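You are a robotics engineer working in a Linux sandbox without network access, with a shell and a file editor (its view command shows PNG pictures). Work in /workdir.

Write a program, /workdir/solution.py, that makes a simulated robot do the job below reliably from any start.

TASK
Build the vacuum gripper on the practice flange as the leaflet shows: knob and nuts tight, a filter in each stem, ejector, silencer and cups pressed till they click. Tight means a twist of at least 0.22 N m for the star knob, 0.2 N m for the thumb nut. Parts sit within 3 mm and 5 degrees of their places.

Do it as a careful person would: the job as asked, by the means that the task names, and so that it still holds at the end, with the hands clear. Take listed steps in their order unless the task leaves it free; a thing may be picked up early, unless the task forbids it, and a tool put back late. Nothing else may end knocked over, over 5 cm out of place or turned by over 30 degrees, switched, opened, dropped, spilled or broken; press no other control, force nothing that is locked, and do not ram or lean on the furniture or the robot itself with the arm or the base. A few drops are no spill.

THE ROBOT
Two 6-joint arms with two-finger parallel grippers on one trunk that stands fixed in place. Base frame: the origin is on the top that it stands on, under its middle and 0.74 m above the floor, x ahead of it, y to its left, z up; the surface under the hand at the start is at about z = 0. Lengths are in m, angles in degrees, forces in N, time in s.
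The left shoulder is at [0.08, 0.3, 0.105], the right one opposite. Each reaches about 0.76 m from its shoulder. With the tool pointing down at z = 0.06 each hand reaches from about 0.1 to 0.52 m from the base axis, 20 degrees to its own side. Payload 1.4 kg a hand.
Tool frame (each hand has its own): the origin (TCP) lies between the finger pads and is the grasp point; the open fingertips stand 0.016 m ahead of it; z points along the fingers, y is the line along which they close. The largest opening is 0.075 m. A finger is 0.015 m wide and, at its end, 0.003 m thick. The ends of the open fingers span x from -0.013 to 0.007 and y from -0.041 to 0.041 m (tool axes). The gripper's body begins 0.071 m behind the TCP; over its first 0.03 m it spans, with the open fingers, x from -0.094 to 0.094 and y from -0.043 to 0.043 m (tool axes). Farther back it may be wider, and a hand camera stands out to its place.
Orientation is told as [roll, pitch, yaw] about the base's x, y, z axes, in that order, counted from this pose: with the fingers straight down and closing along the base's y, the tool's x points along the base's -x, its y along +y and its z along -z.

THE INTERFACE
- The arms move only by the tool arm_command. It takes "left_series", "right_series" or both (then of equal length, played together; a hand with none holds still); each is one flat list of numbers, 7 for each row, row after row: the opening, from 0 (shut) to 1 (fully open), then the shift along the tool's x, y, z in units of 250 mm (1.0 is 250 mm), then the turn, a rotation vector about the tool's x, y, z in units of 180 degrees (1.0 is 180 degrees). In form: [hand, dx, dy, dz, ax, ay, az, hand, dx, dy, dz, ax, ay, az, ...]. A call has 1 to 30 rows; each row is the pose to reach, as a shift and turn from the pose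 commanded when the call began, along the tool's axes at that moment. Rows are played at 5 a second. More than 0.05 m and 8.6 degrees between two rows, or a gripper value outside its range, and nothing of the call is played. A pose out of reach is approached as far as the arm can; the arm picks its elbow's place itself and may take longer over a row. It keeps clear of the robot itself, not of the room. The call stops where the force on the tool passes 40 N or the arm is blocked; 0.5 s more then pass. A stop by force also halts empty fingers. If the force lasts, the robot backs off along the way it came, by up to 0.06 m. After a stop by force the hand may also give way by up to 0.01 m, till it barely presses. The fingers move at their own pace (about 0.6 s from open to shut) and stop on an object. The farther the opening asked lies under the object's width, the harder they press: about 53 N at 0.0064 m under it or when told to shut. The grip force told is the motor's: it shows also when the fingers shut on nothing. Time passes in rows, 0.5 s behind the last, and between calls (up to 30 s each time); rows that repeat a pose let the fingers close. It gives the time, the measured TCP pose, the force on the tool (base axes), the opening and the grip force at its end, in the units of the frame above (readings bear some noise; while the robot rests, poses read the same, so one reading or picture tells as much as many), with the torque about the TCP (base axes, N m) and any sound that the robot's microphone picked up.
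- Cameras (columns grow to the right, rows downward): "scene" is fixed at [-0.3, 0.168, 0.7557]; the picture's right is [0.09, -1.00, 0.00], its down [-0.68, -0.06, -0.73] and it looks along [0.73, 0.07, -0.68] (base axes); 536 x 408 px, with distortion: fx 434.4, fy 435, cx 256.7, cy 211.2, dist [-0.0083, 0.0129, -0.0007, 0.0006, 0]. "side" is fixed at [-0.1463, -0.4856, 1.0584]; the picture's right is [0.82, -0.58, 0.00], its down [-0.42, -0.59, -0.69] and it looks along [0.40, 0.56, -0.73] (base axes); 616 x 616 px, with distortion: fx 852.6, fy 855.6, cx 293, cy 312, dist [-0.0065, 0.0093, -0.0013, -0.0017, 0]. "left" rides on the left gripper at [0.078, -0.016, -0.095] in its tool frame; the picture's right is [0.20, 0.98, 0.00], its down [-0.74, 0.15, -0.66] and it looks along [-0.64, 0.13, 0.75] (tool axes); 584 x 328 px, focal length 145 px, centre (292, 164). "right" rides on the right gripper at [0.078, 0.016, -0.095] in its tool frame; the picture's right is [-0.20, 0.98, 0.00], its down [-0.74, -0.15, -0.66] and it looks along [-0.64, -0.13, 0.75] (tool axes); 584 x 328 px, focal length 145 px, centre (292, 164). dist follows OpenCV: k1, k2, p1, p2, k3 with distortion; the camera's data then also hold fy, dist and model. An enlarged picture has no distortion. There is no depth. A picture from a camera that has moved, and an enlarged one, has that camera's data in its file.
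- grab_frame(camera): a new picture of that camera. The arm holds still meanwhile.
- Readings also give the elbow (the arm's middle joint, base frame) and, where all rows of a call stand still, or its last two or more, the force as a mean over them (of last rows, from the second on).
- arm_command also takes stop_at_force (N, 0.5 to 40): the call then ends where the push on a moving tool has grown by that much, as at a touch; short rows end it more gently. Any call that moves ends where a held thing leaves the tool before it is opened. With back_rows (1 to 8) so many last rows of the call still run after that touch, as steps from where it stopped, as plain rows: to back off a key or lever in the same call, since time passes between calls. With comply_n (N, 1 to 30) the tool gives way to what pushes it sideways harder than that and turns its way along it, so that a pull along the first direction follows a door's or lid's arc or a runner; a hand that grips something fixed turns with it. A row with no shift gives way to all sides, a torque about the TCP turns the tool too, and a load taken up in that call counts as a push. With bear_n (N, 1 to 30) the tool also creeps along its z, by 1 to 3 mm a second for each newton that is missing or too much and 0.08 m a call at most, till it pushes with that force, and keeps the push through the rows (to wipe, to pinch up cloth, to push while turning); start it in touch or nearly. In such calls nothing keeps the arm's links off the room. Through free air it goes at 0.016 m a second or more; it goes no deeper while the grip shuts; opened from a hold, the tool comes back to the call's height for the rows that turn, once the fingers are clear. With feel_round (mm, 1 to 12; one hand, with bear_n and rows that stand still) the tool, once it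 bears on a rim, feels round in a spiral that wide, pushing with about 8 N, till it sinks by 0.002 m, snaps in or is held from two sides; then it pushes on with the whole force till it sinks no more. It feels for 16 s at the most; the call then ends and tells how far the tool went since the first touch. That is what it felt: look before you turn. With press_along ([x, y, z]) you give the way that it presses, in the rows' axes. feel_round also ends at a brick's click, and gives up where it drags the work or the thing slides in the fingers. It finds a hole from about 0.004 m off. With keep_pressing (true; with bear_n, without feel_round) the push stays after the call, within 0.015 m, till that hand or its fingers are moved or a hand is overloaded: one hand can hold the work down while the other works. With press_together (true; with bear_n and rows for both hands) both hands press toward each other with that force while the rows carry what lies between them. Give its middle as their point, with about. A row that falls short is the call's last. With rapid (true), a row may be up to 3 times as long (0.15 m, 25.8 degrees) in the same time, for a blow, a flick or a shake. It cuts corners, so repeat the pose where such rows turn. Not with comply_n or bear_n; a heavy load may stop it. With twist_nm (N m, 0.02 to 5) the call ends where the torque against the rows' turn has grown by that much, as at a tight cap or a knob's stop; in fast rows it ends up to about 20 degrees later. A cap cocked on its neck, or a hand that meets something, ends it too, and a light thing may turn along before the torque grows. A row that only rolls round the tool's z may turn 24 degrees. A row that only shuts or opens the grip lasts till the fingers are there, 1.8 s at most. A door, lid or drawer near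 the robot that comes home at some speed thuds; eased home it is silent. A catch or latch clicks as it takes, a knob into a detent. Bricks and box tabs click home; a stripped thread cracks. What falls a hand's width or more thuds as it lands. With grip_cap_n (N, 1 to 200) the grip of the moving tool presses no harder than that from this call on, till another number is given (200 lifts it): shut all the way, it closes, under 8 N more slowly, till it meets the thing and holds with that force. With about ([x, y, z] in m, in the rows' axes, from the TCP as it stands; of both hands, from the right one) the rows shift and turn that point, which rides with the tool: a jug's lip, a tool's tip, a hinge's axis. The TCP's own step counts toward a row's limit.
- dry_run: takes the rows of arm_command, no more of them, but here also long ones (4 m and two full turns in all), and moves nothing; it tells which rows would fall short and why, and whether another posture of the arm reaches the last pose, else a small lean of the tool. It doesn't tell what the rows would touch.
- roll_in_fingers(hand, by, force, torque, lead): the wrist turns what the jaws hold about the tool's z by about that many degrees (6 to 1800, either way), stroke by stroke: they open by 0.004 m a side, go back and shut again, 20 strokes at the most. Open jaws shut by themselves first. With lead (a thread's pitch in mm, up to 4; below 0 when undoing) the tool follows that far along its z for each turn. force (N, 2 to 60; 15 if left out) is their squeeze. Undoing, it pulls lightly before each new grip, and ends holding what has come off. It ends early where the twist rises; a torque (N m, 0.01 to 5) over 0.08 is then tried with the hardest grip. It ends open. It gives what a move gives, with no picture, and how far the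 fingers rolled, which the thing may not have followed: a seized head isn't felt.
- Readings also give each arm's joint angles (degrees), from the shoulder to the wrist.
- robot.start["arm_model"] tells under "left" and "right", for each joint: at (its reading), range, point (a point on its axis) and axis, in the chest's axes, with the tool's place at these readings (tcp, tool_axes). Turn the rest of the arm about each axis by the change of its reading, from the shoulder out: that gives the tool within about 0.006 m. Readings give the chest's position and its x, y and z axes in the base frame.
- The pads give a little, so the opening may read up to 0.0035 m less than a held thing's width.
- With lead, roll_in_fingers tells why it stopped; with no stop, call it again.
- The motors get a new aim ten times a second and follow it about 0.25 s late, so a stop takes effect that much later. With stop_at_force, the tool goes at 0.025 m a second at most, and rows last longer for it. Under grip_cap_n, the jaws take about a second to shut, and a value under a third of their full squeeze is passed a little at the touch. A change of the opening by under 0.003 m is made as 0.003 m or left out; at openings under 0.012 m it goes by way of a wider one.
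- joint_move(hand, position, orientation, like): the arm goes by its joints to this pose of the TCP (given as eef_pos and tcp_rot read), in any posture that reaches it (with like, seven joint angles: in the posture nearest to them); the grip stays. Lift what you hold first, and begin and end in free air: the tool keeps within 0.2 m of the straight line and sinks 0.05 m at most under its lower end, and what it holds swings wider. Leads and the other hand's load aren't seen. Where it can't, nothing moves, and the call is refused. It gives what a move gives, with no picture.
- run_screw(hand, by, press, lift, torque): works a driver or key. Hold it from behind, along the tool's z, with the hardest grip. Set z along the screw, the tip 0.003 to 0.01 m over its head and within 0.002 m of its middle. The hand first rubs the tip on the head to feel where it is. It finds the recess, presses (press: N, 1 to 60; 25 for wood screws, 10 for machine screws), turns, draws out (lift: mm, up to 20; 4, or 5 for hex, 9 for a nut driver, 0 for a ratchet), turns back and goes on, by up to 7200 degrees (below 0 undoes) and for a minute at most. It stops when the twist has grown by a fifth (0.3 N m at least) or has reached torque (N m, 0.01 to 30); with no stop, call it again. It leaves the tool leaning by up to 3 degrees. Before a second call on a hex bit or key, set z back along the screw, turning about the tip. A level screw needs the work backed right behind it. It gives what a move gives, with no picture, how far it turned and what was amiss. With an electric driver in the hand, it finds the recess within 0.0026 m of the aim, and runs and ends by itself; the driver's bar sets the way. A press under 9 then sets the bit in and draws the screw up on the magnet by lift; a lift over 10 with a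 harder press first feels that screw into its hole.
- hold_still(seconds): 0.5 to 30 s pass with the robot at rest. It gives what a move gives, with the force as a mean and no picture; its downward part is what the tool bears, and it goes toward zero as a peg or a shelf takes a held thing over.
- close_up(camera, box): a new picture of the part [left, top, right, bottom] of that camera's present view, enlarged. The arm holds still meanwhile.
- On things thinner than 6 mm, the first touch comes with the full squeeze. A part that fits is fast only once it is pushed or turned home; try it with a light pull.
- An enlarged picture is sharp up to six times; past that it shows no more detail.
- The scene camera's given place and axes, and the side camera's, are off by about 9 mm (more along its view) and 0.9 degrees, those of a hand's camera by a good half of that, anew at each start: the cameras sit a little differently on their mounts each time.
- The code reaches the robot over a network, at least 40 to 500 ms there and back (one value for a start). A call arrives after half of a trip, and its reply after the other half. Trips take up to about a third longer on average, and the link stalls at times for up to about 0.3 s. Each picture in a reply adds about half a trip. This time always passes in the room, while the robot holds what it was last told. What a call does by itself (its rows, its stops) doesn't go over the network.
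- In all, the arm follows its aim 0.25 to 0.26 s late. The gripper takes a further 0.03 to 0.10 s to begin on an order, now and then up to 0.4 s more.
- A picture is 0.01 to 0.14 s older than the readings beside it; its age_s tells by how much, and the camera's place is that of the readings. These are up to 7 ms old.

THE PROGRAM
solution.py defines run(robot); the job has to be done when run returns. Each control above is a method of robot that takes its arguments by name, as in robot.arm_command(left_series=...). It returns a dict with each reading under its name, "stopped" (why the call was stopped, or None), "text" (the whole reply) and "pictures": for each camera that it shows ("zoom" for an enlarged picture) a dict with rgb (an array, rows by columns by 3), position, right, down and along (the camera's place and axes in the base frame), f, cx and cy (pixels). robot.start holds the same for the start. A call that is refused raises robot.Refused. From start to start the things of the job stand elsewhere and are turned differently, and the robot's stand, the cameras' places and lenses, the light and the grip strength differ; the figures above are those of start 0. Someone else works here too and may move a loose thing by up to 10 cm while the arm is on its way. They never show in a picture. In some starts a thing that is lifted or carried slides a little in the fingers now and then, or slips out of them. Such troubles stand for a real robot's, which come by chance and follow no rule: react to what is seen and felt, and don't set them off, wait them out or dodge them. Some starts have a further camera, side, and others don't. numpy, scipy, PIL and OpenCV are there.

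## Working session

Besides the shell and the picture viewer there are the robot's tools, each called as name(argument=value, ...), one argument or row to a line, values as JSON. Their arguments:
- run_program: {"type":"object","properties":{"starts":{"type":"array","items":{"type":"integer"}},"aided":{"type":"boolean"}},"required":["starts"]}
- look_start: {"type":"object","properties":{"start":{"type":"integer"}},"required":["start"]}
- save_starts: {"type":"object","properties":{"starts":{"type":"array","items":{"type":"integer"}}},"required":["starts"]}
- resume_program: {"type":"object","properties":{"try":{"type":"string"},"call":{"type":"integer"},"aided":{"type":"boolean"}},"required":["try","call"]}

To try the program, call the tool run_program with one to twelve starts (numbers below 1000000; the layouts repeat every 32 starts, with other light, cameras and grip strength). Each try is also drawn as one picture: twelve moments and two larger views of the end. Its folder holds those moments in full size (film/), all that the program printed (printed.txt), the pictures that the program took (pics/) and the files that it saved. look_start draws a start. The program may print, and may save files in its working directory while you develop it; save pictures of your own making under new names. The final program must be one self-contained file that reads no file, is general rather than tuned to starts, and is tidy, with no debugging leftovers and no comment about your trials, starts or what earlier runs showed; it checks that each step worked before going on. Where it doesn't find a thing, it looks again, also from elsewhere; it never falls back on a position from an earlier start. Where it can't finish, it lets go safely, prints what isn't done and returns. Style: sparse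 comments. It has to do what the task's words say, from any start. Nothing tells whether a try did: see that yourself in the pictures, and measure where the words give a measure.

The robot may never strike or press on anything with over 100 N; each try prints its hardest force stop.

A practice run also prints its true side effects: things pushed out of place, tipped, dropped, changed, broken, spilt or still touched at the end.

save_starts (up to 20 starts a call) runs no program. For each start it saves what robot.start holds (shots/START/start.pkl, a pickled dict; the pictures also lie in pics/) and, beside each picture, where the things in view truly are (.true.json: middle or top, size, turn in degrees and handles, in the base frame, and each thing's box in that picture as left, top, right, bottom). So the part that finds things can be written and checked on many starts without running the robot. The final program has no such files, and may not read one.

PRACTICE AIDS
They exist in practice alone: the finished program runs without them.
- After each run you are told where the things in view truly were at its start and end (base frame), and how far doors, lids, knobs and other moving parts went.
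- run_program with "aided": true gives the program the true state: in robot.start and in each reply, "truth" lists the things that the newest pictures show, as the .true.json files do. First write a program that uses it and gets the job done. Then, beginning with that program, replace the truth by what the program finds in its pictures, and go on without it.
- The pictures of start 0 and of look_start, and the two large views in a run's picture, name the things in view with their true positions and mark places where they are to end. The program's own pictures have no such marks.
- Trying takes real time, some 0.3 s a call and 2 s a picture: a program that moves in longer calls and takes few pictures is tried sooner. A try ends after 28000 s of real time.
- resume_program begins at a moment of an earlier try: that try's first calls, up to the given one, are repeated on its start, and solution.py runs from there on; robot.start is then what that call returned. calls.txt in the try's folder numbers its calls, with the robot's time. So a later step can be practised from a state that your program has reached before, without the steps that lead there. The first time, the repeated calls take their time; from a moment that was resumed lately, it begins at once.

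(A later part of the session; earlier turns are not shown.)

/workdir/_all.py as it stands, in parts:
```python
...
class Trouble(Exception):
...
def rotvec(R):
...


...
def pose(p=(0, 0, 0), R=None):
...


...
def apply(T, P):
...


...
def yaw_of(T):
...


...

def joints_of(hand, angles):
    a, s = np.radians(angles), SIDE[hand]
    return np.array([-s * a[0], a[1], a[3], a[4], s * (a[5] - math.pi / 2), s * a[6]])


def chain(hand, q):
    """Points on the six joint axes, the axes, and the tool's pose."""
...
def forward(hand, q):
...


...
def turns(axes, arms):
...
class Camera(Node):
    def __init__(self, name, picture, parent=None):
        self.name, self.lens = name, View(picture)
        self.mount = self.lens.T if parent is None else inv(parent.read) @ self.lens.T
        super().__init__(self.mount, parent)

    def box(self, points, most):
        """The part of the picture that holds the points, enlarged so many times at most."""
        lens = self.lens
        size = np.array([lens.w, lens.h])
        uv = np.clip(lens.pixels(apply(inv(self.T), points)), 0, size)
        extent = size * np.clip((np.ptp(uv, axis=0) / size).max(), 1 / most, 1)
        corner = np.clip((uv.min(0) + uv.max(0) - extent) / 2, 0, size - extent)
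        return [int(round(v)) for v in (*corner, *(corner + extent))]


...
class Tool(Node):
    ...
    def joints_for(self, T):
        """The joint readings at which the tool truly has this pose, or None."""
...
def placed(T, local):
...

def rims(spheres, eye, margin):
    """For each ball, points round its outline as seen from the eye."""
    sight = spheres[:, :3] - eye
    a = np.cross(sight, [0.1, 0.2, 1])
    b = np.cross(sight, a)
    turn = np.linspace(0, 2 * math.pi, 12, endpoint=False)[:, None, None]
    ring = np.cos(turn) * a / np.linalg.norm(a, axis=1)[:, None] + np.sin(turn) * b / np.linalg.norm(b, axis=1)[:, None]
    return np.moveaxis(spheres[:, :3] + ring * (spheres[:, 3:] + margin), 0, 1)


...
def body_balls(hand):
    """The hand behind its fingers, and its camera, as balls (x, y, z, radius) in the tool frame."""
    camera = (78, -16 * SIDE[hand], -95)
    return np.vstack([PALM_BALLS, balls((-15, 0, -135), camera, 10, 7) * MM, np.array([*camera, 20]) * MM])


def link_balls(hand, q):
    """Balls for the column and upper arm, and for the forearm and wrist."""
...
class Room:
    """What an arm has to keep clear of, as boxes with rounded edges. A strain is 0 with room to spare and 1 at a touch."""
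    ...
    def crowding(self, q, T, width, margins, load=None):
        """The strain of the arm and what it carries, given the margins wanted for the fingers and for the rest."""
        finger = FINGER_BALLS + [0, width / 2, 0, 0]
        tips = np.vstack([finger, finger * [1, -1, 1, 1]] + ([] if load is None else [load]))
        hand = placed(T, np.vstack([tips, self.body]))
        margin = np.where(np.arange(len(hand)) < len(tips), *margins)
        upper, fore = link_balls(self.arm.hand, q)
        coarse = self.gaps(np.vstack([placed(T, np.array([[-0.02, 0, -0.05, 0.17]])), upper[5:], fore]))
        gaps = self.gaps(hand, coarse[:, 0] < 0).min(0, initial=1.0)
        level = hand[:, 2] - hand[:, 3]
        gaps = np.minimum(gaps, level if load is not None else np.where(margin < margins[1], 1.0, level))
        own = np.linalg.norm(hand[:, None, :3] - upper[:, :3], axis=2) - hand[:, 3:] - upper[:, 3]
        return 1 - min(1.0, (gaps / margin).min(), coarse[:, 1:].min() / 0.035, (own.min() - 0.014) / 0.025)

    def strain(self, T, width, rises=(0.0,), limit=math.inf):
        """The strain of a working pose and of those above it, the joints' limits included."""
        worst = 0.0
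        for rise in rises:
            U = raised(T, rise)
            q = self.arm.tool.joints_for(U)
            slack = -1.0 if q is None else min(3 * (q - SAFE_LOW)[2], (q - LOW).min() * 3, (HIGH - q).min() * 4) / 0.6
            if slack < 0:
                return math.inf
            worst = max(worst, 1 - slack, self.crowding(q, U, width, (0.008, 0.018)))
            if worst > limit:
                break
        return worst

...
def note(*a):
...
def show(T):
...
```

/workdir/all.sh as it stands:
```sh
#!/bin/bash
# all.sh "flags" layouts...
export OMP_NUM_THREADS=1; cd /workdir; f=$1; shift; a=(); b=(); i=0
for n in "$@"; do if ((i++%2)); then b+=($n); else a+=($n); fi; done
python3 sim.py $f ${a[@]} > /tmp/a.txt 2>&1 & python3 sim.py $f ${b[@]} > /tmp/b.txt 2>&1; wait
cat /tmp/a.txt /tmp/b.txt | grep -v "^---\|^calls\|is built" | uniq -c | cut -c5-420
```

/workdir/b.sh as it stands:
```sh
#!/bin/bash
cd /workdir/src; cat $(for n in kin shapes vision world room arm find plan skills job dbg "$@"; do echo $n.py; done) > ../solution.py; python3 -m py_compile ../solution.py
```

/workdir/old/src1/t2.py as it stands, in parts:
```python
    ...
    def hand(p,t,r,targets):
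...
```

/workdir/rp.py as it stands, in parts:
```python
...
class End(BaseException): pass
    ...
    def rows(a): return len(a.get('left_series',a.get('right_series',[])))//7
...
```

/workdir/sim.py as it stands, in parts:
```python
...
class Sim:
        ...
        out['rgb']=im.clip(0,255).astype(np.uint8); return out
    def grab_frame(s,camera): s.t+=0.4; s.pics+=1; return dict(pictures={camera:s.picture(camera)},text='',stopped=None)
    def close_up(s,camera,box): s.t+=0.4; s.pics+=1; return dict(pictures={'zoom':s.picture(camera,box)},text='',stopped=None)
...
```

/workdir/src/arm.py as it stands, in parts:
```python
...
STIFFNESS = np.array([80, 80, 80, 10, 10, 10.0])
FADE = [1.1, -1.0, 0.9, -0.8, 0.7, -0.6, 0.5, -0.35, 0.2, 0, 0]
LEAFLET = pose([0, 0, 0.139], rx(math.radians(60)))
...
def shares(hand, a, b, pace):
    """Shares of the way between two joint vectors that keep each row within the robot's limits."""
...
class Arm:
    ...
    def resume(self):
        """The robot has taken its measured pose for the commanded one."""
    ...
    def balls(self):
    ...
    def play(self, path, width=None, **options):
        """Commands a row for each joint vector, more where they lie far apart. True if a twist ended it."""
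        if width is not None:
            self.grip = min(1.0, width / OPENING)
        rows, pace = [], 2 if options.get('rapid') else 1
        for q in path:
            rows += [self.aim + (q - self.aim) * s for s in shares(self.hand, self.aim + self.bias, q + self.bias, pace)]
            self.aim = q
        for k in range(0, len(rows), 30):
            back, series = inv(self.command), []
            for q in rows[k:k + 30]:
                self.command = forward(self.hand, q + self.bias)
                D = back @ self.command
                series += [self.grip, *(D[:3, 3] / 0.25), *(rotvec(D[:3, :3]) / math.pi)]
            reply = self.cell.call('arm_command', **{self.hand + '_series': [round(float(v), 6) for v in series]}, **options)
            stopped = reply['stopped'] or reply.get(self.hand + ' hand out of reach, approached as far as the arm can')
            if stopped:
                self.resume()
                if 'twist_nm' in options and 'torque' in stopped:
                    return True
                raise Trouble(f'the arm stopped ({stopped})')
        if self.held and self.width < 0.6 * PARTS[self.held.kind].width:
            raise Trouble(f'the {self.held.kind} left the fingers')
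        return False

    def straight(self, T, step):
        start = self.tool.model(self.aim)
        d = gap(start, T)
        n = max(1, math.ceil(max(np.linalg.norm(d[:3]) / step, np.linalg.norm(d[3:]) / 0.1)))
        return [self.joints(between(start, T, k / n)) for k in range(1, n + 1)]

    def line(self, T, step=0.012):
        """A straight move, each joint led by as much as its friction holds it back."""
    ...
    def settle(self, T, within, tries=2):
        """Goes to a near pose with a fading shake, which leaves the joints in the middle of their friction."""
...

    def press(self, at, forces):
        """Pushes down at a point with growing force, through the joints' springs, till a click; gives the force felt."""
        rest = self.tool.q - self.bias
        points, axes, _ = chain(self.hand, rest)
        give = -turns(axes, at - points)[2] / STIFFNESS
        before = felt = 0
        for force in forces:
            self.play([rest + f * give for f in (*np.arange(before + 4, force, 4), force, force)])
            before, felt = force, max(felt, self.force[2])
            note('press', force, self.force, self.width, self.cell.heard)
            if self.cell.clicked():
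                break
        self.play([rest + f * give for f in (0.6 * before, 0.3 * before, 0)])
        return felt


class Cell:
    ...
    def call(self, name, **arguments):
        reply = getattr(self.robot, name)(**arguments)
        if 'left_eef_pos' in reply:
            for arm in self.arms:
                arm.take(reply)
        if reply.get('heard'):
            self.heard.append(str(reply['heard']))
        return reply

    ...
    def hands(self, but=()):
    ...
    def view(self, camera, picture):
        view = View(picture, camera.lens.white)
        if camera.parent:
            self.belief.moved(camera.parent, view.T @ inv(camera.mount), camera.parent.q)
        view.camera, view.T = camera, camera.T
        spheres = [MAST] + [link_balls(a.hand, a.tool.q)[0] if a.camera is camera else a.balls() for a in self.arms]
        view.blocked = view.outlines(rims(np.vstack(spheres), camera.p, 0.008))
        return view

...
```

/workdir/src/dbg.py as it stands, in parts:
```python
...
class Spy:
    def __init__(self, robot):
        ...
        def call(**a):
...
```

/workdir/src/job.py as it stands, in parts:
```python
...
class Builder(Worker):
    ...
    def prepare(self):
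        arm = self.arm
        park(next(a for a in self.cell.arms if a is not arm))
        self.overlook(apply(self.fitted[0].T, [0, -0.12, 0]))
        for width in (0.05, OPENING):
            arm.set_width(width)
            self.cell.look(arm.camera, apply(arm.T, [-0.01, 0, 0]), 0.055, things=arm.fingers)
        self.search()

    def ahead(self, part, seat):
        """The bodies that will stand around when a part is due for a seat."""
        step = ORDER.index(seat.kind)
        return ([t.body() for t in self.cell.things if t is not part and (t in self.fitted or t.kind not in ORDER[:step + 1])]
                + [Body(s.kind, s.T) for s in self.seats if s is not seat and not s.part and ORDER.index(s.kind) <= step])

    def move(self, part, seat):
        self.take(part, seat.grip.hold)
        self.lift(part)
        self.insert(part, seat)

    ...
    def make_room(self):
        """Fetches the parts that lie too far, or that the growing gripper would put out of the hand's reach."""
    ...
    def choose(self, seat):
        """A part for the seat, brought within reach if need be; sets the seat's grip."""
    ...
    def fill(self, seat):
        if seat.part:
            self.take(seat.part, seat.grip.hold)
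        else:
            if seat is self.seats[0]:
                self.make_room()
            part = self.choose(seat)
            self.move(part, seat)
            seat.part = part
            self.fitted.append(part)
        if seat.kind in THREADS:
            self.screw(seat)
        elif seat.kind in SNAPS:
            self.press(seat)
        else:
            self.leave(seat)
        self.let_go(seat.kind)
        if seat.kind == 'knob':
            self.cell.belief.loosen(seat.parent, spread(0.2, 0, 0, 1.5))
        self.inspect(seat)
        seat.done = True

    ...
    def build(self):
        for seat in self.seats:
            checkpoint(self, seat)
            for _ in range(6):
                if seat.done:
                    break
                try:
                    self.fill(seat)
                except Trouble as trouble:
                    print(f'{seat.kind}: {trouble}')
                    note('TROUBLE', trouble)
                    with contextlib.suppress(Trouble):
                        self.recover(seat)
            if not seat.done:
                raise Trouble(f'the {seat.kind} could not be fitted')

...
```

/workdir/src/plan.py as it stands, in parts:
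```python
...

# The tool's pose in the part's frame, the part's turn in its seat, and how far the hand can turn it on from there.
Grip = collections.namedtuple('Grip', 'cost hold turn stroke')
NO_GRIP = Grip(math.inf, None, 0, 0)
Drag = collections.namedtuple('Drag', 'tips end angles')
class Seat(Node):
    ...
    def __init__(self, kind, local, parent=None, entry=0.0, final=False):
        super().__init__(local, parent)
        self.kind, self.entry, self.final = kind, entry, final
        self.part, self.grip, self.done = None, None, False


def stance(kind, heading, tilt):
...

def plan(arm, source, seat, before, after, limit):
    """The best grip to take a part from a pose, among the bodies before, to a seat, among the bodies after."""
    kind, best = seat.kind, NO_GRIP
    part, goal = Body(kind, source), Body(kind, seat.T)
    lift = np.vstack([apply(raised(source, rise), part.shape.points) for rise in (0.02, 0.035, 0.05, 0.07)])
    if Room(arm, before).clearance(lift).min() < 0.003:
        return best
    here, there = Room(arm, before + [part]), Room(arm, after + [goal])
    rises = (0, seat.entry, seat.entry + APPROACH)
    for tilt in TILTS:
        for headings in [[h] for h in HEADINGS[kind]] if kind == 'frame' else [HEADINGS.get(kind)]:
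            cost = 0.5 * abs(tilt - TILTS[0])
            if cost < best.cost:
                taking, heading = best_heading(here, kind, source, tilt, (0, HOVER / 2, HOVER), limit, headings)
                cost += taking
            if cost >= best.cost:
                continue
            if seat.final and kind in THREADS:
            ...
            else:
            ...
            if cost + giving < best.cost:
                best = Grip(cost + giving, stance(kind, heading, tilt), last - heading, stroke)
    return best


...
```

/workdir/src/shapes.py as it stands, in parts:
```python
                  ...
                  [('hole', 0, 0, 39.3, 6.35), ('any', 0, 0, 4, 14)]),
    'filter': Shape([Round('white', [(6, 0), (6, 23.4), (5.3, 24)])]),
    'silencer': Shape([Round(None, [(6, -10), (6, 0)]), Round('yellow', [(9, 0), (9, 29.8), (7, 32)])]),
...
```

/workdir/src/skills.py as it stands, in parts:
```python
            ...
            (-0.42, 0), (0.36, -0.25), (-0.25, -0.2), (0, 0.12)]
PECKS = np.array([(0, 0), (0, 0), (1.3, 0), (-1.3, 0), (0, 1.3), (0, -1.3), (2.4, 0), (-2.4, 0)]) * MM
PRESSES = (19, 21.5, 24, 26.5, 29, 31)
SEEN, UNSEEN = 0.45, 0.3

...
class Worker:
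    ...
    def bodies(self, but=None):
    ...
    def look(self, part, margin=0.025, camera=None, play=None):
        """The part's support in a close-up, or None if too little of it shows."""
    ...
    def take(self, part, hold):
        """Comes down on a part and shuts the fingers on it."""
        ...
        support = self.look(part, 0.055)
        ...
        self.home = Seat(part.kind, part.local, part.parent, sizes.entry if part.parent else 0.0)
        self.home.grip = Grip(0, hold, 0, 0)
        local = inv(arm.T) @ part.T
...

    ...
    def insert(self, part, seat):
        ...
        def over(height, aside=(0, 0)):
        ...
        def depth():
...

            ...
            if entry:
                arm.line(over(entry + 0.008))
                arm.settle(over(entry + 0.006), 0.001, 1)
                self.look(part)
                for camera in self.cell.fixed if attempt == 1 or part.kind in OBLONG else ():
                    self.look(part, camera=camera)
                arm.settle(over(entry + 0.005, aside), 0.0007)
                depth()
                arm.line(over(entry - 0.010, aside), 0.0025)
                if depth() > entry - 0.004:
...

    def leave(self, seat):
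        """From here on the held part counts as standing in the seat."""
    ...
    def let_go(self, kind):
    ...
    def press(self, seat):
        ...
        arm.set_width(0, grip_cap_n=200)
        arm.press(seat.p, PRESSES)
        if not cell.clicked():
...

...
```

```bash
cd /workdir && for s in 36 42; do echo == $s; grep -v "candidate\|route\|   look\|stroke\|  at \|press\|take \|took\|lifted" runs/039_start$s/notes.txt | cut -c1-170 | head -120; done
```

```text
== 36
[9 8] leaflet left 0.58 [-16. 280.   0.] [0. 0. 2.]
[10 8] found frame left [549.5 532.9   0.1] [   0.    -0.  -131.7]
[11 8] found keeper left [690.8 316.4  11.6] [ -0.1   0.2 136.5]
[12 8] found keeper left [637.8 366.1  12. ] [  0.1   0.1 136.2]
[13 8] found cup left [366.9 270.3   0. ] [ 0.  -0.1 -0. ]
[14 8] leaflet side 0.76 [-12. 272.   0.] [ 0.  0. -1.]
[15 8] found tray side [343.4   0.9   0. ] [  -0.1    0.  -134.2]
[16 8] found cup side [136.1  -3.5   0. ] [-0.1 -0.   0. ]
[17 8] found cup side [164.7 122.3  -0. ] [-0. -0.  0.]
[18 8] found cup side [306.9 135.7  -0. ] [-0. -0.  0.]
[20 8] found knob side [224.5 240.3   0. ] [-0. -0.  0.]
[21 8] found nut side [134.7 172.9   0. ] [-0. -0.  0.]
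[22 8] found nut side [218.9 155.    0. ] [-0. -0.  0.]
[22 8] ===== frame 0 real 43 cpu 4
[22 8] set aside keeper [639.3 370.8  11.7] [  0.1   0.1 137.4] -> [327.  387.1  -0. ] [  0.    0.  108.1] 0.96
[38 33] drag [692.7 321.5  11.6] [  0.1  -0.1 137.4] -> [612.  322.5   0. ] [ 0.   0.  80.7] [  0.   35.5 -60. ]
[47 55]   drawn [644.96 293.05   3.72] [647.14 293.26   6.83] [ 4.6 -0.7  1.2]
[48 56]   drawn [626.79 301.41   0.5 ] [632.56 301.39   6.55] [ 2.  -1.   0.9]
[49 57]   drawn [608.5  309.49   0.5 ] [617.25 307.29   2.82] [-1.4 -0.9  1. ]
[50 59]   drawn [590.09 317.31   0.5 ] [602.52 314.16   3.22] [ 1.3 -0.1  2. ]
[51 60]   drawn [571.56 324.85   0.5 ] [584.21 321.75   3.39] [ 2.3 -1.8  1.3]
[52 62]   drawn [552.92 332.08   0.5 ] [566.75 328.68   3.45] [ 2.4 -0.5  1.1]
[65 68] found keeper scene [613.6 343.4  14.7] [ -7.   -5.  104.9]
[65 68] set aside keeper [613.6 343.4  14.7] [ -7.   -5.  104.9] -> [391.1 578.1  -0. ] [  0.   0. 130.] 0.66
[81 92] set aside cup [371.  269.5  -0. ] [-0.  -0.1  0. ] -> [221.  450.2   0. ] [ 0.  0. 43.] 0.15
[90 104]    loosened cup 0.49 -> 0.53
[92 106]    loosened cup 0.62 -> 0.74
[121 150] inspect frame 0.96 [0.1 0.3 0.3] [ 0.1  0.1 -0.1]
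[121 150] ===== knob 1 real 275 cpu 23
[126 157]    loosened knob 0.79 -> 0.79
[170 249]    loosened knob 0.79 -> 0.79
[194 307]    loosened knob 0.72 -> 0.73
[200 320]    loosened knob 0.72 -> 0.72
[203 327] STOP None stopped in row 21 (left hand): the torque grew by the amount asked; the commanded pose is now the measured one
[213 339] tight [0.23 0.29 0.32 0.4  0.4  0.5  0.6 ]
[217 342]    loosened knob 0.75 -> 0.75
[217 342] inspect knob 0.75 [-0.3 -0.4  0.1] [  -0.2    0.1 -170.9]
[217 342] ===== stem 2 real 517 cpu 27
[219 348]    loosened tray 0.29 -> 0.32
[222 352]    loosened tray 0.00 -> 0.00
[229 363]    loosened stem 0.72 -> 0.71
[242 384] inspect stem 0.90 [-0.2 -0.1  0.1] [-0.4 -0.1 51.9]
[242 384] ===== stem 3 real 577 cpu 30
[244 388]    loosened tray 0.62 -> 0.62
[247 393]    loosened tray 0.64 -> 0.67
[252 398]    loosened stem 0.59 -> 0.60
[271 425] inspect stem 0.87 [-0.3 -0.3  0.1] [ 0.1  0.  42.2]
[271 425] ===== stem 4 real 639 cpu 33
[273 429]    loosened tray 0.73 -> 0.73
[276 433]    loosened tray 0.00 -> 0.00
[283 444]    loosened stem 0.79 -> 0.85
[296 464] inspect stem 0.91 [ 0.  -0.2  0.2] [ 0.1 -0.2 26.6]
[296 464] ===== stem 5 real 682 cpu 35
[306 476]    loosened stem 0.66 -> 0.68
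[326 506] inspect stem 0.93 [0.2 0.1 0.4] [ 0.1  0.  28. ]
[326 506] ===== keeper 6 real 724 cpu 37
[351 543] inspect keeper 0.89 [-0.6 -0.   0.4] [  0.1   0.  180. ]
[351 543] ===== keeper 7 real 772 cpu 39
[362 556]    loosened keeper 0.74 -> 0.74
[374 574] inspect keeper 0.88 [-0.  -0.1  0.7] [   0.3    0.1 -179.6]
[374 574] ===== nut 8 real 812 cpu 41
[422 662]    loosened nut 0.74 -> 0.76
[476 771]    loosened nut 0.77 -> 0.77
[479 774] STOP None stopped in row 3 (left hand): the torque grew by the amount asked; the commanded pose is now the measured one
[486 781] tight [0.11 0.13 0.41 0.23 0.26 0.44 0.46]
[490 785] inspect nut 0.86 [ 0.1 -0.  -0. ] [   0.1    0.3 -134.9]
[490 785] ===== nut 9 real 1130 cpu 46
[514 827]    loosened nut 0.75 -> 0.75
[520 840]    loosened nut 0.76 -> 0.76
[538 888]    loosened nut 0.76 -> 0.76
[544 901]    loosened nut 0.77 -> 0.77
[562 948]    loosened nut 0.80 -> 0.79
[568 961]    loosened nut 0.79 -> 0.78
[571 967] STOP None stopped in row 7 (left hand): the torque grew by the amount asked; the commanded pose is now the measured one
[581 977] tight [0.13 0.2  0.31 0.28 0.3  0.3  0.48 0.4  0.45 0.48]
[585 980] inspect nut 0.84 [ 0.3 -0.   0.1] [  -0.2    0.3 -147.3]
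[585 980] ===== silencer 10 real 1459 cpu 53
[610 1019]    loosened silencer 0.71 -> 0.90
[618 1034] HEARD snap None
[622 1037]    loosened silencer 0.64 -> 0.64
[622 1037] inspect silencer 0.64 [-0.1 -0.  -0.6] [ 0.  -0.  60.2]
[622 1037] ===== ejector 11 real 1553 cpu 56
[648 1080] HEARD snap None
[652 1083]    loosened ejector 0.69 -> 0.71
[652 1083] inspect ejector 0.69 [ 0.   0.  -0.1] [-0.1  0.1 63.3]
[652 1083] ===== filter 12 real 1625 cpu 58
[663 1100] TROUBLE a pose lies out of reach
[686 1130] TROUBLE a pose lies out of reach
[710 1162] TROUBLE a pose lies out of reach
[734 1194] TROUBLE a pose lies out of reach
[757 1224] TROUBLE a pose lies out of reach
[792 1269] inspect filter 0.92 [-0.1 -0.  -0.5] [ 0.3 -0.  31.4]
[792 1269] ===== filter 13 real 1814 cpu 69
[806 1292]    loosened filter 0.73 -> 0.73
[817 1310] inspect filter 0.92 [-0.   0.1 -0.5] [-0.1  0.1 62.3]
[817 1310] ===== filter 14 real 1858 cpu 71
[842 1348] inspect filter 0.84 [-0.2 -0.1 -0.8] [-0.1 -0.2 27.1]
[842 1348] ===== filter 15 real 1896 cpu 73
[853 1363]    loosened filter 0.70 -> 0.95
[855 1365]    loosened filter 0.70 -> 0.68
[865 1380] inspect filter 0.95 [0. 0. 0.] [-0.   0.1 27.7]
[865 1380] ===== cup 16 real 1927 cpu 76
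[875 1395]    loosened cup 0.56 -> 0.53
[877 1400]    loosened cup 0.73 -> 0.74
[880 1404]    loosened cup 0.30 -> 0.89
[888 1419] HEARD snap None
[892 1423] inspect cup 1.00 [-0.3  0.1 -0.2] [   0.    -0.  -150.2]
[892 1423] ===== cup 17 real 1984 cpu 78
[902 1438]    loosened cup 0.43 -> 0.41
[904 1442]    loosened cup 0.62 -> 0.76
[907 1447]    loosened cup 0.65 -> 0.83
[915 1462] HEARD snap None
[919 1466] inspect cup 1.00 [-0.1  0.1  0.1] [ -0.1  -0.2 176.6]
[919 1466] ===== cup 18 real 2041 cpu 81
[929 1481]    loosened cup 0.62 -> 0.59
[931 1484]    loosened cup 0.70 -> 0.74
[934 1490]    loosened cup 0.33 -> 0.81
[943 1505] HEARD snap None
[947 1509] inspect cup 1.00 [-0.2  0.2 -0. ] [  0.   -0.1 120.5]
[947 1509] ===== cup 19 real 2096 cpu 84
== 42
[9 8] leaflet left 0.55 [ -8. 280.   0.] [0. 0. 2.]
[10 8] found frame left [514.3 459.9   0. ] [  -0.     0.  -151.5]
[11 8] found keeper left [722.  290.8  11.7] [ -0.1   0.2 135.3]
[12 8] found keeper left [670.7 341.9  11.8] [ -0.    0.1 135.1]
[13 8] leaflet side 0.42 [ -4. 280.   0.] [0. 0. 0.]
[14 8] found tray side [379.2  28.7  -0. ] [   0.    -0.1 -145.9]
[15 8] found cup side [161.9  20.1  -0. ] [ 0. -0. -0.]
[16 8] found cup side [217.9 190.5  -0. ] [ 0. -0. -0.]
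[17 8] found cup side [267.8  98.2  -0. ] [ 0. -0. -0.]
[18 8] found cup side [331.4 139.1  -0. ] [ 0. -0. -0.]
[19 8] found knob side [327.  262.3   0. ] [-0. -0.  0.]
[20 8] found nut side [246.9 253.2   0. ] [ 0. -0. -0.]
[21 8] found nut side [144.  169.2   0. ] [ 0. -0. -0.]
[21 8] ===== frame 0 real 49 cpu 4
[21 8] drag [673.2 344.   11.9] [ -0.    0.1 135.2] -> [589.3 343.3   0. ] [ 0.  0. 82.] [ 0. 31. 60.]
[31 32]   drawn [621.65 316.1    4.71] [623.98 315.72   6.76] [1.1 0.  1.9]
[32 34]   drawn [603.16 323.71   0.5 ] [610.81 321.24   4.85] [ 1.3 -0.9  0.6]
[33 35]   drawn [584.55 331.04   0.5 ] [595.95 328.08   4.89] [1.1 0.5 0.6]
[34 36]   drawn [565.83 338.08   0.5 ] [580.54 334.8    4.97] [ 1.  -1.2  1.1]
[35 38]   drawn [547.   344.82   0.5 ] [563.47 340.68   5.02] [ 1.8 -1.2  1.7]
[36 39]   drawn [528.06 351.25   0.5 ] [539.94 349.62   5.13] [ 1.7 -1.3  2.2]
[40 45] leaflet left 0.56 [-12. 284.   0.] [0. 0. 2.]
[41 45] found keeper left [582.9 370.1   1.9] [  0.5   0.4 118.4]
[41 45] set aside keeper [582.9 370.1   1.9] [  0.5   0.4 118.4] -> [392.1 579.7  -0. ] [  0.    0.  130.1] 0.54
[52 59]    loosened keeper 0.78 -> 0.79
[57 66] drag [723.5 292.5  12.1] [ -0.   -0.1 135.2] -> [631.4 256.4   0. ] [  0.    0.  103.9] [  0.  43. -60.]
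[65 84]   drawn [672.17 254.01   4.43] [674.74 253.05   4.76] [-0.5  0.7 -1.2]
[66 86]   drawn [652.35 251.33   0.5 ] [658.27 250.43   4.89] [0.1 0.2 0.4]
[67 87]   drawn [632.51 248.79   0.5 ] [640.65 247.34   4.69] [0.7 0.2 0.9]
[68 89]   drawn [612.65 246.39   0.5 ] [623.94 245.39   4.69] [ 2.2 -0.7  1.3]
[69 90]   drawn [592.78 244.14   0.5 ] [605.05 242.74   4.81] [ 2.9 -0.7  1.1]
[70 91]   drawn [572.89 242.05   0.5 ] [586.86 240.7    5.01] [ 3.1 -1.3  1.5]
[74 98] leaflet left 0.58 [ -8. 280.   0.] [0. 0. 1.]
[75 98] found keeper left [631.  256.7   7.5] [ -4.9  -1.7 111.6]
[75 98] set aside keeper [631.  256.7   7.5] [ -4.9  -1.7 111.6] -> [286.1 389.1  -0. ] [  0.    0.  111.5] 0.20
[135 179] inspect frame 0.95 [ 0.1 -0.1  0.9] [ 0.1  0.1 -0.1]
[135 179] ===== knob 1 real 329 cpu 22
[190 272] TROUBLE the knob does not go in
[256 386]    loosened knob 0.70 -> 0.70
[286 461]    loosened knob 0.72 -> 0.71
[304 509]    loosened knob 0.67 -> 0.67
[313 526] STOP None stopped in row 5 (left hand): the torque grew by the amount asked; the commanded pose is now the measured one
[320 532] tight [0.16 0.31 0.34 0.44 0.43 0.57 0.67]
[324 536]    loosened knob 0.79 -> 0.81
[324 536] inspect knob 0.79 [ 0.1 -0.1 -0.2] [   0.     0.1 -112.4]
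[324 536] ===== stem 2 real 763 cpu 35
[326 540]    loosened tray 0.28 -> 0.29
[329 545]    loosened tray 0.00 -> 0.00
[334 551]    loosened stem 0.68 -> 0.69
[336 554]    loosened stem 0.64 -> 0.64
[339 559]    loosened stem 0.63 -> 0.65
[347 571] inspect stem 0.87 [-0.1  0.2  0.5] [-0.2 -0.  35.1]
[347 571] ===== stem 3 real 811 cpu 37
[349 575]    loosened tray 0.56 -> 0.56
[352 579]    loosened tray 0.00 -> 0.00
[357 585]    loosened stem 0.76 -> 0.75
[370 605] inspect stem 0.89 [0.2 0.2 0.3] [ 0.2  0.2 32.5]
[370 605] ===== stem 4 real 857 cpu 39
[372 609]    loosened tray 0.66 -> 0.66
[382 625]    loosened stem 0.73 -> 0.74
[387 631]    loosened stem 0.72 -> 0.76
[395 643]    loosened stem 0.79 -> 0.79
[395 643] inspect stem 0.79 [-0.  -0.1  0.2] [ 0.2 -0.1 10.3]
[395 643] ===== stem 5 real 912 cpu 42
[405 655]    loosened stem 0.67 -> 0.69
[417 673] inspect stem 0.93 [0.5 0.1 0.3] [0.1 0.1 6.9]
[417 673] ===== keeper 6 real 956 cpu 43
[428 688]    loosened keeper 0.80 -> 0.80
[430 692]    loosened keeper 0.76 -> 0.74
[433 696]    loosened keeper 0.73 -> 0.72
[435 696]    loosened keeper 0.79 -> 0.79
[443 712] inspect keeper 0.85 [-0. -0.  0.] [ -0.1   0.  179.9]
[443 712] ===== keeper 7 real 1008 cpu 46
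[456 733]    loosened keeper 0.73 -> 0.73
[469 753] inspect keeper 0.93 [ 0.6 -0.   0.1] [   0.    -0.1 -179.8]
[469 753] ===== nut 8 real 1064 cpu 50
[579 963]    loosened nut 0.78 -> 0.77
[582 966] STOP None stopped in row 3 (left hand): the torque grew by the amount asked; the commanded pose is now the measured one
[589 974] tight [0.17 0.2  0.37 0.39 0.33 0.5  0.64]
[593 977]    loosened nut 0.80 -> 0.79
[593 977] inspect nut 0.80 [ 0.1 -0.  -0. ] [  -0.4    0.6 -177.8]
[593 977] ===== nut 9 real 1387 cpu 55
[618 1022]    loosened nut 0.71 -> 0.71
[642 1083]    loosened nut 0.80 -> 0.80
[669 1151] STOP None stopped in row 17 (left hand): the torque grew by the amount asked; the commanded pose is now the measured one
[677 1159] tight [0.14 0.29 0.3  0.3  0.37 0.42 0.44 0.55]
[681 1162] inspect nut 0.83 [ 0.  -0.1  0.2] [  -0.1    0.7 -139.5]
[681 1162] ===== silencer 10 real 1718 cpu 61
[683 1164]    loosened tray 0.66 -> 0.89
[705 1199] HEARD snap None
[709 1202]    loosened silencer 0.69 -> 0.70
[709 1202] inspect silencer 0.69 [-0.1 -0.  -0.5] [ 0.1 -0.2 41.7]
[709 1202] ===== ejector 11 real 1756 cpu 62
[733 1240] HEARD snap None
[737 1243]    loosened ejector 0.68 -> 0.67
[737 1243] inspect ejector 0.68 [-0. -0. -0.] [-0.1 -0.1 47.1]
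[737 1243] ===== filter 12 real 1804 cpu 64
[747 1257] TROUBLE a pose lies out of reach
[769 1284]    loosened filter 0.67 -> 0.78
[781 1300] inspect filter 0.95 [ 0.  -0.  -0.3] [ 0.3  0.1 27.2]
[781 1300] ===== filter 13 real 1875 cpu 68
[792 1316]    loosened filter 0.79 -> 0.96
[792 1316] TROUBLE a pose lies out of reach
[813 1340]    loosened filter 0.52 -> 0.79
[815 1344]    loosened filter 0.43 -> 0.40
[818 1348]    loosened filter 0.38 -> 0.40
[823 1357]    loosened filter 0.37 -> 0.40
[824 1357]    loosened filter 0.18 -> 0.46
[825 1357]    loosened filter 0.38 -> 0.75
[830 1367]    loosened filter 0.31 -> 0.56
[835 1376]    loosened filter 0.47 -> 1.00
[848 1398] inspect filter 0.87 [-0.1 -0.1 -0.3] [ 0.1 -0.2 30.2]
[848 1398] ===== filter 14 real 1982 cpu 75
[871 1431] inspect filter 0.92 [ 0.   0.  -0.8] [-0.   0.  15.5]
[871 1431] ===== filter 15 real 2015 cpu 77
[882 1443]    loosened filter 0.77 -> 0.74
[892 1458] inspect filter 0.92 [-0.  0. -0.] [-0.  -0.  19.2]
[892 1458] ===== cup 16 real 2045 cpu 79
[901 1469]    loosened cup 0.33 -> 0.00
[903 1472]    loosened cup 0.54 -> 0.66
```

```bash
cd /workdir && cp -r src old/src_039 && python3 - <<'EOF'
import re
def sub(f, a, b, n=1):
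    s=open(f'src/{f}.py').read(); assert s.count(a)>=1, (f,a); assert n==0 or s.count(a)==n,(f,a,s.count(a)); open(f'src/{f}.py','w').write(s.replace(a,b))

# 1 camera offset
sub('world','''        self.mount = self.lens.T if parent is None else inv(parent.read) @ self.lens.T
        super().__init__(self.mount, parent)
''','''        self.mount = self.lens.T
        if parent:
            self.mount = pose(camera_place(name), parent.read[:3, :3].T @ self.lens.T[:3, :3])
            self.offset = self.lens.T[:3, 3] - apply(parent.read, camera_place(name))
        super().__init__(self.mount, parent)

    def reading(self, view):
        """The tool's reading when a hand's picture was taken; the two differ by an offset in base axes."""
        T = view.T @ inv(self.mount)
        self.offset += 0.3 * np.clip(T[:3, 3] - self.parent.read[:3, 3] - self.offset, -0.0005, 0.0005)
        return pose(T[:3, 3] - self.offset, T[:3, :3])
''')
sub('kin','''def joints_of(hand, angles):''','''def camera_place(hand):
    return np.array([0.078, -0.016 * SIDE[hand], -0.095])


def joints_of(hand, angles):''')
sub('room','''    camera = (78, -16 * SIDE[hand], -95)
    return np.vstack([PALM_BALLS, balls((-15, 0, -135), camera, 10, 7) * MM, np.array([*camera, 20]) * MM])''',
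'''    camera = camera_place(hand)
    return np.vstack([PALM_BALLS, balls((-0.015, 0, -0.135), camera, 0.01, 7), [*camera, 0.02]])''')
sub('arm','view.T @ inv(camera.mount), camera.parent.q)','camera.reading(view), camera.parent.q)')

# 3 out of reach
sub('arm','''            if stopped:
                self.resume()
''','''            if stopped:
                if 'measured one' not in stopped:
                    self.take_stand(reply)
                self.resume()
''')
sub('arm','''    def straight(self, T, step):''','''    def take_stand(self, reply):
        """Makes the measured pose the commanded one, after a call that left the two apart."""
        h = self.hand
        with contextlib.suppress(Trouble):
            self.cell.call('joint_move', hand=h, position=reply[h + '_eef_pos'], orientation=reply[h + '_tcp_rot'], like=reply[h + '_joint angles'])

    def straight(self, T, step):''')
sub('arm','''        reply = getattr(self.robot, name)(**arguments)
''','''        try:
            reply = getattr(self.robot, name)(**arguments)
        except self.robot.Refused as refusal:
            raise Trouble(f'{name} was refused ({refusal})') from None
''')
sub('arm','''            back, series = inv(self.command), []
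            for q in rows[k:k + 30]:
                self.command = forward(self.hand, q + self.bias)
                D = back @ self.command
                series += [self.grip, *(D[:3, 3] / 0.25), *(rotvec(D[:3, :3]) / math.pi)]
            reply = self.cell.call('arm_command', **{self.hand + '_series': [round(float(v), 6) for v in series]}, **options)
''','''            series = []
            for q in rows[k:k + 30]:
                D = inv(self.command) @ forward(self.hand, q + self.bias)
                series += [self.grip, *(D[:3, 3] / 0.25), *(rotvec(D[:3, :3]) / math.pi)]
            reply = self.cell.call('arm_command', **{self.hand + '_series': [round(float(v), 6) for v in series]}, **options)
            self.command, self.aim = self.command @ D, q
''')
sub('arm','''        rows, pace = [], 2 if options.get('rapid') else 1
        for q in path:
            rows += [self.aim + (q - self.aim) * s for s in shares(self.hand, self.aim + self.bias, q + self.bias, pace)]
            self.aim = q
''','''        rows, pace = [], 2 if options.get('rapid') else 1
        for a, b in zip([self.aim, *path], path):
            rows += [a + (b - a) * s for s in shares(self.hand, a + self.bias, b + self.bias, pace)]
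''')

# 5 filter
sub('shapes',"[(6, 0), (6, 23.4), (5.3, 24)]","[(5, 0), (6, 1), (6, 23), (5, 24)]")
sub('room','''            worst = max(worst, 1 - slack, self.crowding''','''            worst = max(worst, 1 - slack, 0.25 - 0.57 * (q - SAFE_LOW)[2], self.crowding''')
EOF
grep -n "self.command" src/*.py; sed -n 1,40p src/dbg.py | grep -n Refused
```

```text
src/arm.py:52:        self.command, self.aim = self.tool.read, self.tool.q - self.bias
src/arm.py:87:                D = inv(self.command) @ forward(self.hand, q + self.bias)
src/arm.py:90:            self.command, self.aim = self.command @ D, q
14:        self.robot, self.n, self.start, self.Refused, self.truth, self.clock = robot, 0, robot.start, robot.Refused, {}, 0
```

```bash
cd /workdir && cat > ed.py <<'EOF'
def sub(f, a, b, n=1):
    p=f'/workdir/src/{f}.py' if '.' not in f else f'/workdir/{f}'
    s=open(p).read(); assert s.count(a)>=1, (f,a); assert n==0 or s.count(a)==n,(f,a,s.count(a)); open(p,'w').write(s.replace(a,b))
EOF
python3 - <<'EOF'
from ed import sub
sub('arm',"self.command, self.aim = self.command @ D, q","self.command, self.aim = forward(self.hand, q + self.bias), q")
# insert
sub('skills',"PECKS = np.array([(0, 0), (0, 0), (1.3, 0), (-1.3, 0), (0, 1.3), (0, -1.3), (2.4, 0), (-2.4, 0)]) * MM\nPRESSES = (19, 21.5, 24, 26.5, 29, 31)\n",
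 "PECKS = np.array([(0, 0)] * 3 + [(1.1, 0), (-1.1, 0), (0, 1.1), (0, -1.1), (1.5, 1.5), (-1.5, -1.5), (1.5, -1.5), (-1.5, 1.5)]) * MM\n")
sub('skills','''                arm.line(over(entry + 0.008))
                arm.settle(over(entry + 0.006), 0.001, 1)
                self.look(part)
                for camera in self.cell.fixed if attempt == 1 or part.kind in OBLONG else ():
                    self.look(part, camera=camera)
                arm.settle(over(entry + 0.005, aside), 0.0007)
                depth()
''','''                arm.line(over(entry + 0.007, aside))
                arm.settle(over(entry + 0.005, aside), 0.001, 1)
                for camera in self.cell.fixed if attempt == 1 or part.kind in OBLONG else ():
                    self.look(part, camera=camera)
                for _ in range(2):
                    self.look(part)
                    if arm.off(over(entry + 0.005, aside)) < 0.0007:
                        break
                    arm.settle(over(entry + 0.005, aside), 0.0007)
                depth()
''')
# pressing stance
sub('room','''        own = np.linalg.norm(hand[:, None, :3] - upper[:, :3], axis=2) - hand[:, 3:] - upper[:, 3]
        return 1 - min(1.0, (gaps / margin).min(), coarse[:, 1:].min() / 0.035, (own.min() - 0.014) / 0.025)''',
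'''        return 1 - min(1.0, (gaps / margin).min(), coarse[:, 1:].min() / 0.035, (apart(hand, upper) - 0.014) / 0.025)''')
sub('room','''def rims(spheres''','''def apart(a, b):
    return (np.linalg.norm(a[:, None, :3] - b[:, :3], axis=2) - a[:, 3:] - b[:, 3]).min()


def rims(spheres''')
sub('arm','''    def press(self, at, forces):
        """Pushes down at a point with growing force, through the joints' springs, till a click; gives the force felt."""
        rest = self.tool.q - self.bias
        points, axes, _ = chain(self.hand, rest)
        give = -turns(axes, at - points)[2] / STIFFNESS
        before = felt = 0
        for force in forces:
            self.play([rest + f * give for f in (*np.arange(before + 4, force, 4), force, force)])
            before, felt = force, max(felt, self.force[2])
''','''    def give(self, q, at):
        """How far the joints' springs yield for each newton that pushes up at a point."""
        points, axes, _ = chain(self.hand, q)
        return -turns(axes, at - points)[2] / STIFFNESS

    def can_press(self, T, at):
        """Whether the command for the hardest push from a pose stays near it, and clear of the arm itself."""
        q = self.tool.joints_for(T)
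        if q is None:
            return False
        far = q + PRESSES[-1] * self.give(q, at)
        clear = apart(placed(forward(self.hand, far), body_balls(self.hand)), link_balls(self.hand, far)[0]) > 0.022
        return clear and abs(far - q)[3:5].max() < 0.3 and (far > LOW).all() and (far < HIGH).all()

    def press(self, at):
        """Pushes down at a point with growing force, through the joints' springs, till a click."""
        rest, before = self.tool.q - self.bias, 0
        give = self.give(rest, at)
        for force in PRESSES:
            self.play([rest + f * give for f in (*np.arange(before + 4, force, 4), force, force)])
            before = force
''')
sub('arm',"        self.play([rest + f * give for f in (0.6 * before, 0.3 * before, 0)])\n        return felt\n","        self.play([rest + f * give for f in (0.6 * before, 0.3 * before, 0)])\n")
sub('arm',"FADE = [","PRESSES = (19, 21.5, 24, 26.5, 29, 31)\nFADE = [")
sub('skills',"arm.press(seat.p, PRESSES)","arm.press(seat.p)",2)
sub('plan','''def plan(arm, source''','''def pressing_hold(arm, part, bodies):
    """The handiest hold from which a seated part can be pressed home, or None."""
    room, found = Room(arm, bodies), []
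    bearing = arm.bearing(part.p) - yaw_of(part.T)
    for tilt, slew in itertools.product(TILTS, np.radians(np.arange(-105, 106, 15))):
        hold = stance(part.kind, bearing + slew, tilt)
        if arm.can_press(part.T @ hold, part.p):
            strain = room.strain(part.T @ hold, PARTS[part.kind].opening, (0, HOVER / 2, HOVER), 0.95)
            if strain < 0.95:
                found.append((strain + abs(tilt - 0.2) + 0.12 * abs(slew), len(found), hold))
    return min(found)[2] if found else None


def plan(arm, source''')
sub('plan',"            cost = 0.5 * abs(tilt - TILTS[0])\n","            cost = 0.5 * abs(tilt - TILTS[0]) + 0.3 * seat.failed.count(tilt) + 0.2 * (seat.final and kind in SNAPS and tilt > 0.5)\n")
sub('plan',"stance(kind, heading, tilt), last - heading, stroke)","stance(kind, heading, tilt), last - heading, stroke, tilt)")
sub('plan','''# The tool's pose in the part's frame, the part's turn in its seat, and how far the hand can turn it on from there.
Grip = collections.namedtuple('Grip', 'cost hold turn stroke')
NO_GRIP = Grip(math.inf, None, 0, 0)''','''# The tool's pose in the part's frame, the part's turn in its seat, and how far the hand can turn it on from there.
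Grip = collections.namedtuple('Grip', 'cost hold turn stroke tilt', defaults=(0, 0, 0))
NO_GRIP = Grip(math.inf, None)''')
sub('skills',"Grip(0, hold, 0, 0)","Grip(0, hold)")
sub('plan',"self.part, self.grip, self.done = None, None, False","self.part, self.grip, self.done, self.failed = None, NO_GRIP, False, []")
sub('job','''        if seat.part:
            self.take(seat.part, seat.grip.hold)
        else:
            if seat is self.seats[0]:
                self.make_room()
            part = self.choose(seat)
            self.move(part, seat)
            seat.part = part
            self.fitted.append(part)
''','''        arm = self.arm
        if not seat.part:
            if seat is self.seats[0]:
                self.make_room()
            part = self.choose(seat)
            self.move(part, seat)
            seat.part = part
            self.fitted.append(part)
            if seat.kind in SNAPS and not arm.can_press(arm.T, seat.p):
                self.leave(seat)
                self.let_go(seat.kind)
                hold = pressing_hold(arm, part, self.bodies())
                note('regrip', hold is not None and show(hold))
                if hold is not None:
                    seat.grip = seat.grip._replace(hold=hold)
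        if not arm.held:
            self.take(seat.part, seat.grip.hold)
''')
sub('job','''                    note('TROUBLE', trouble)
''','''                    note('TROUBLE', trouble)
                    seat.failed.append(seat.grip.tilt)
''')
sub('sim.py',"    def grab_frame(s,camera)","    def joint_move(s,hand,**k): H=s.hands[hand]; H.cmd=forward(hand,H.q); return s.reply()\n    def grab_frame(s,camera)")
EOF
grep -h "chose" runs/039*/notes.txt | grep "silencer\|ejector\|cup" | cut -c1-120; ./b.sh && time ./all.sh "mock" 3 4
```

```text
[600 1212] chose silencer [318.5 -33.9  14. ] [  -0.3   -0.  -119.6] cost 0.14 tilt 16 stroke 0
[635 1270] chose ejector [362.9 -59.1  13.9] [  -0.3    0.1 -119.5] cost 0.30 tilt 16 stroke 0
[715 1340] chose silencer [ 341.6 -201.6   13.8] [ -0.1   0.1 -93.9] cost 0.39 tilt 37 stroke 0
[745 1387] chose ejector [ 392.1 -205.6   14. ] [ -0.3   0.2 -93.9] cost 0.49 tilt 41 stroke 0
[585 980] chose silencer [253.8 -47.6  14. ] [  -0.3   -0.1 -134.7] cost 0.15 tilt 16 stroke 0
[622 1037] chose ejector [289.8 -83.5  13.8] [  -0.3   -0.  -134.7] cost 0.30 tilt 16 stroke 0
[865 1380] chose cup [133.5  -1.8  -0. ] [-0. -0. -0.] cost 0.29 tilt 33 stroke 0
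[892 1423] chose cup [305.3 135.8   0.1] [-0. -0.  0.] cost 0.20 tilt 22 stroke 0
[919 1466] chose cup [220.  449.2  -0.2] [-0.  -0.1 48.7] cost 0.15 tilt 16 stroke 0
[947 1509] chose cup [163.3 122.8  -0.1] [-0. -0.  0.] cost 0.18 tilt 16 stroke 0
[681 1162] chose silencer [287.3  -5.   14.1] [  -0.1   -0.1 -145.7] cost 0.14 tilt 16 stroke 0
[709 1202] chose ejector [316.4 -47.7  14. ] [  -0.1   -0.2 -145.7] cost 0.30 tilt 16 stroke 0
[892 1458] chose cup [268.9  97.3   0.1] [ 0. -0. -0.] cost 0.29 tilt 33 stroke 0
[918 1496] chose cup [163.1  19.1   0.1] [ 0. -0.  0.] cost 0.20 tilt 22 stroke 0
[946 1542] chose cup [332.2 138.1   0.1] [-0.  -0.1  0. ] cost 0.15 tilt 16 stroke 0
[970 1576] chose cup [218.5 189.3  -0.1] [-0. -0.  0.] cost 0.21 tilt 16 stroke 0
  1 3: sim 1144s pics 172 aside 0 drags 0 troubles 0 BAD [] ['[387] touch finger nut -0.3  None', '[391] touch finger nut -0.3  None']
  1 4: sim 1220s pics 184 aside 3 drags 1 troubles 0 BAD [] []
real	0m22.082s
user	0m42.926s
sys	0m0.236s
```

```bash
cd /workdir && time ./all.sh "mock" 0 3 6 7 11 12 16 20 21 24 25 30; grep -c regrip /tmp/s/{0,3,6,7,11,12,16,20,21,24,25,30}/notes.txt; grep -h regrip /tmp/s/*/notes.txt
```

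```text
  1 0: sim 1257s pics 183 aside 3 drags 2 troubles 0 BAD [] ['[467] touch finger nut -0.5  None', '[473] touch finger nut -0.5  None', '[477] touch finger nut -0.5  None', '[481] touch finger nut -0.5  None', '[485] touch finger nut -0.5  None', '[491] touch finger nut -0.5  None', '[497] touch finger nut -0.5  None', '[501] touch finger nut -0.5  None']
  1 6: sim 1122s pics 169 aside 1 drags 0 troubles 0 BAD [] []
  1 11: sim 1174s pics 178 aside 3 drags 0 troubles 0 BAD [] ['[259] touch body keeper 3.5  None', '[261] touch body keeper 3.8 held keeper']
  1 16: sim 1245s pics 181 aside 2 drags 2 troubles 0 BAD [] []
  1 21: sim 1178s pics 178 aside 2 drags 1 troubles 0 BAD [] []
  1 25: sim 1206s pics 174 aside 2 drags 2 troubles 0 BAD [] ['[431] touch finger nut -0.3  None', '[443] touch finger nut -0.4  None', '[447] touch finger nut -0.6  None', '[451] touch finger nut -0.6  None', '[455] touch finger nut -0.6  None', '[461] touch finger nut -0.6  None', '[467] touch finger nut -0.6  None', '[471] touch finger nut -0.6  None']
  1 3: sim 1144s pics 172 aside 0 drags 0 troubles 0 BAD [] ['[387] touch finger nut -0.3  None', '[391] touch finger nut -0.3  None']
  1 7: sim 1275s pics 190 aside 4 drags 2 troubles 0 BAD [] []
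  1 12: sim 1245s pics 189 aside 3 drags 2 troubles 0 BAD [] ['[98] touch load flange -0.9 held frame', '[459] touch finger nut -0.4  None', '[463] touch finger nut -0.6  None', '[467] touch finger nut -0.6  None', '[471] touch finger nut -0.6  None', '[477] touch finger nut -0.6  None', '[483] touch finger nut -0.6  None', '[487] touch finger nut -0.6  None']
  1 20: sim 1214s pics 181 aside 2 drags 2 troubles 0 BAD [] []
  1 24: sim 1275s pics 192 aside 2 drags 2 troubles 0 BAD [] ['[722] touch finger cup -1.0 held cup']
  1 30: sim 1260s pics 186 aside 2 drags 2 troubles 0 BAD [] ['[448] touch finger nut -0.6  None', '[460] touch finger nut -0.5  None', '[464] touch finger nut -0.6  None', '[472] touch finger nut -0.6  None', '[478] touch finger nut -0.6  None', '[484] touch finger nut -0.6  None', '[488] touch finger nut -0.6  None']
/tmp/s/0/notes.txt:0
/tmp/s/3/notes.txt:3
/tmp/s/6/notes.txt:1
/tmp/s/7/notes.txt:0
/tmp/s/11/notes.txt:0
/tmp/s/12/notes.txt:2
/tmp/s/16/notes.txt:2
/tmp/s/20/notes.txt:0
/tmp/s/21/notes.txt:1
/tmp/s/24/notes.txt:2
/tmp/s/25/notes.txt:0
/tmp/s/30/notes.txt:2
[695 1184] regrip [-3.2  0.9 27.4] [180.   16.  164.5]
[727 1228] regrip [ 1.1 -1.8 27. ] [180.   10.  -58.5]
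[687 1182] regrip [ 3.  -1.4 27.4] [180.   16.  -24.6]
[718 1228] regrip [-1.8  1.1 27. ] [180.   10.  147.9]
[614 1060] regrip [-2.  -6.2 27.7] [-180.    33.  -108.1]
[655 1136] regrip [-3.2 -5.7 27.7] [-180.   33. -119.]
[736 1258] regrip [ 1.3  1.6 27. ] [180.   10.   50.3]
[422 806] regrip [-2.  -0.7 29. ] [-180.    10.  -161.4]
[456 853] regrip [-2.1 -0.3 29. ] [-180.    10.  -172.5]
[646 1122] regrip [-2.1  0.3 27. ] [-180.   10.  172.]
[650 1126] regrip [-1.  -6.5 27.7] [-180.    33.   -98.6]
[730 1243] regrip [ 1.6 -1.4 27. ] [180.   10.  -41.7]
[627 1101] regrip [-2.1  0.2 27. ] [180.   10.  174.6]
real	2m52.011s
user	5m10.541s
sys	0m0.634s
```

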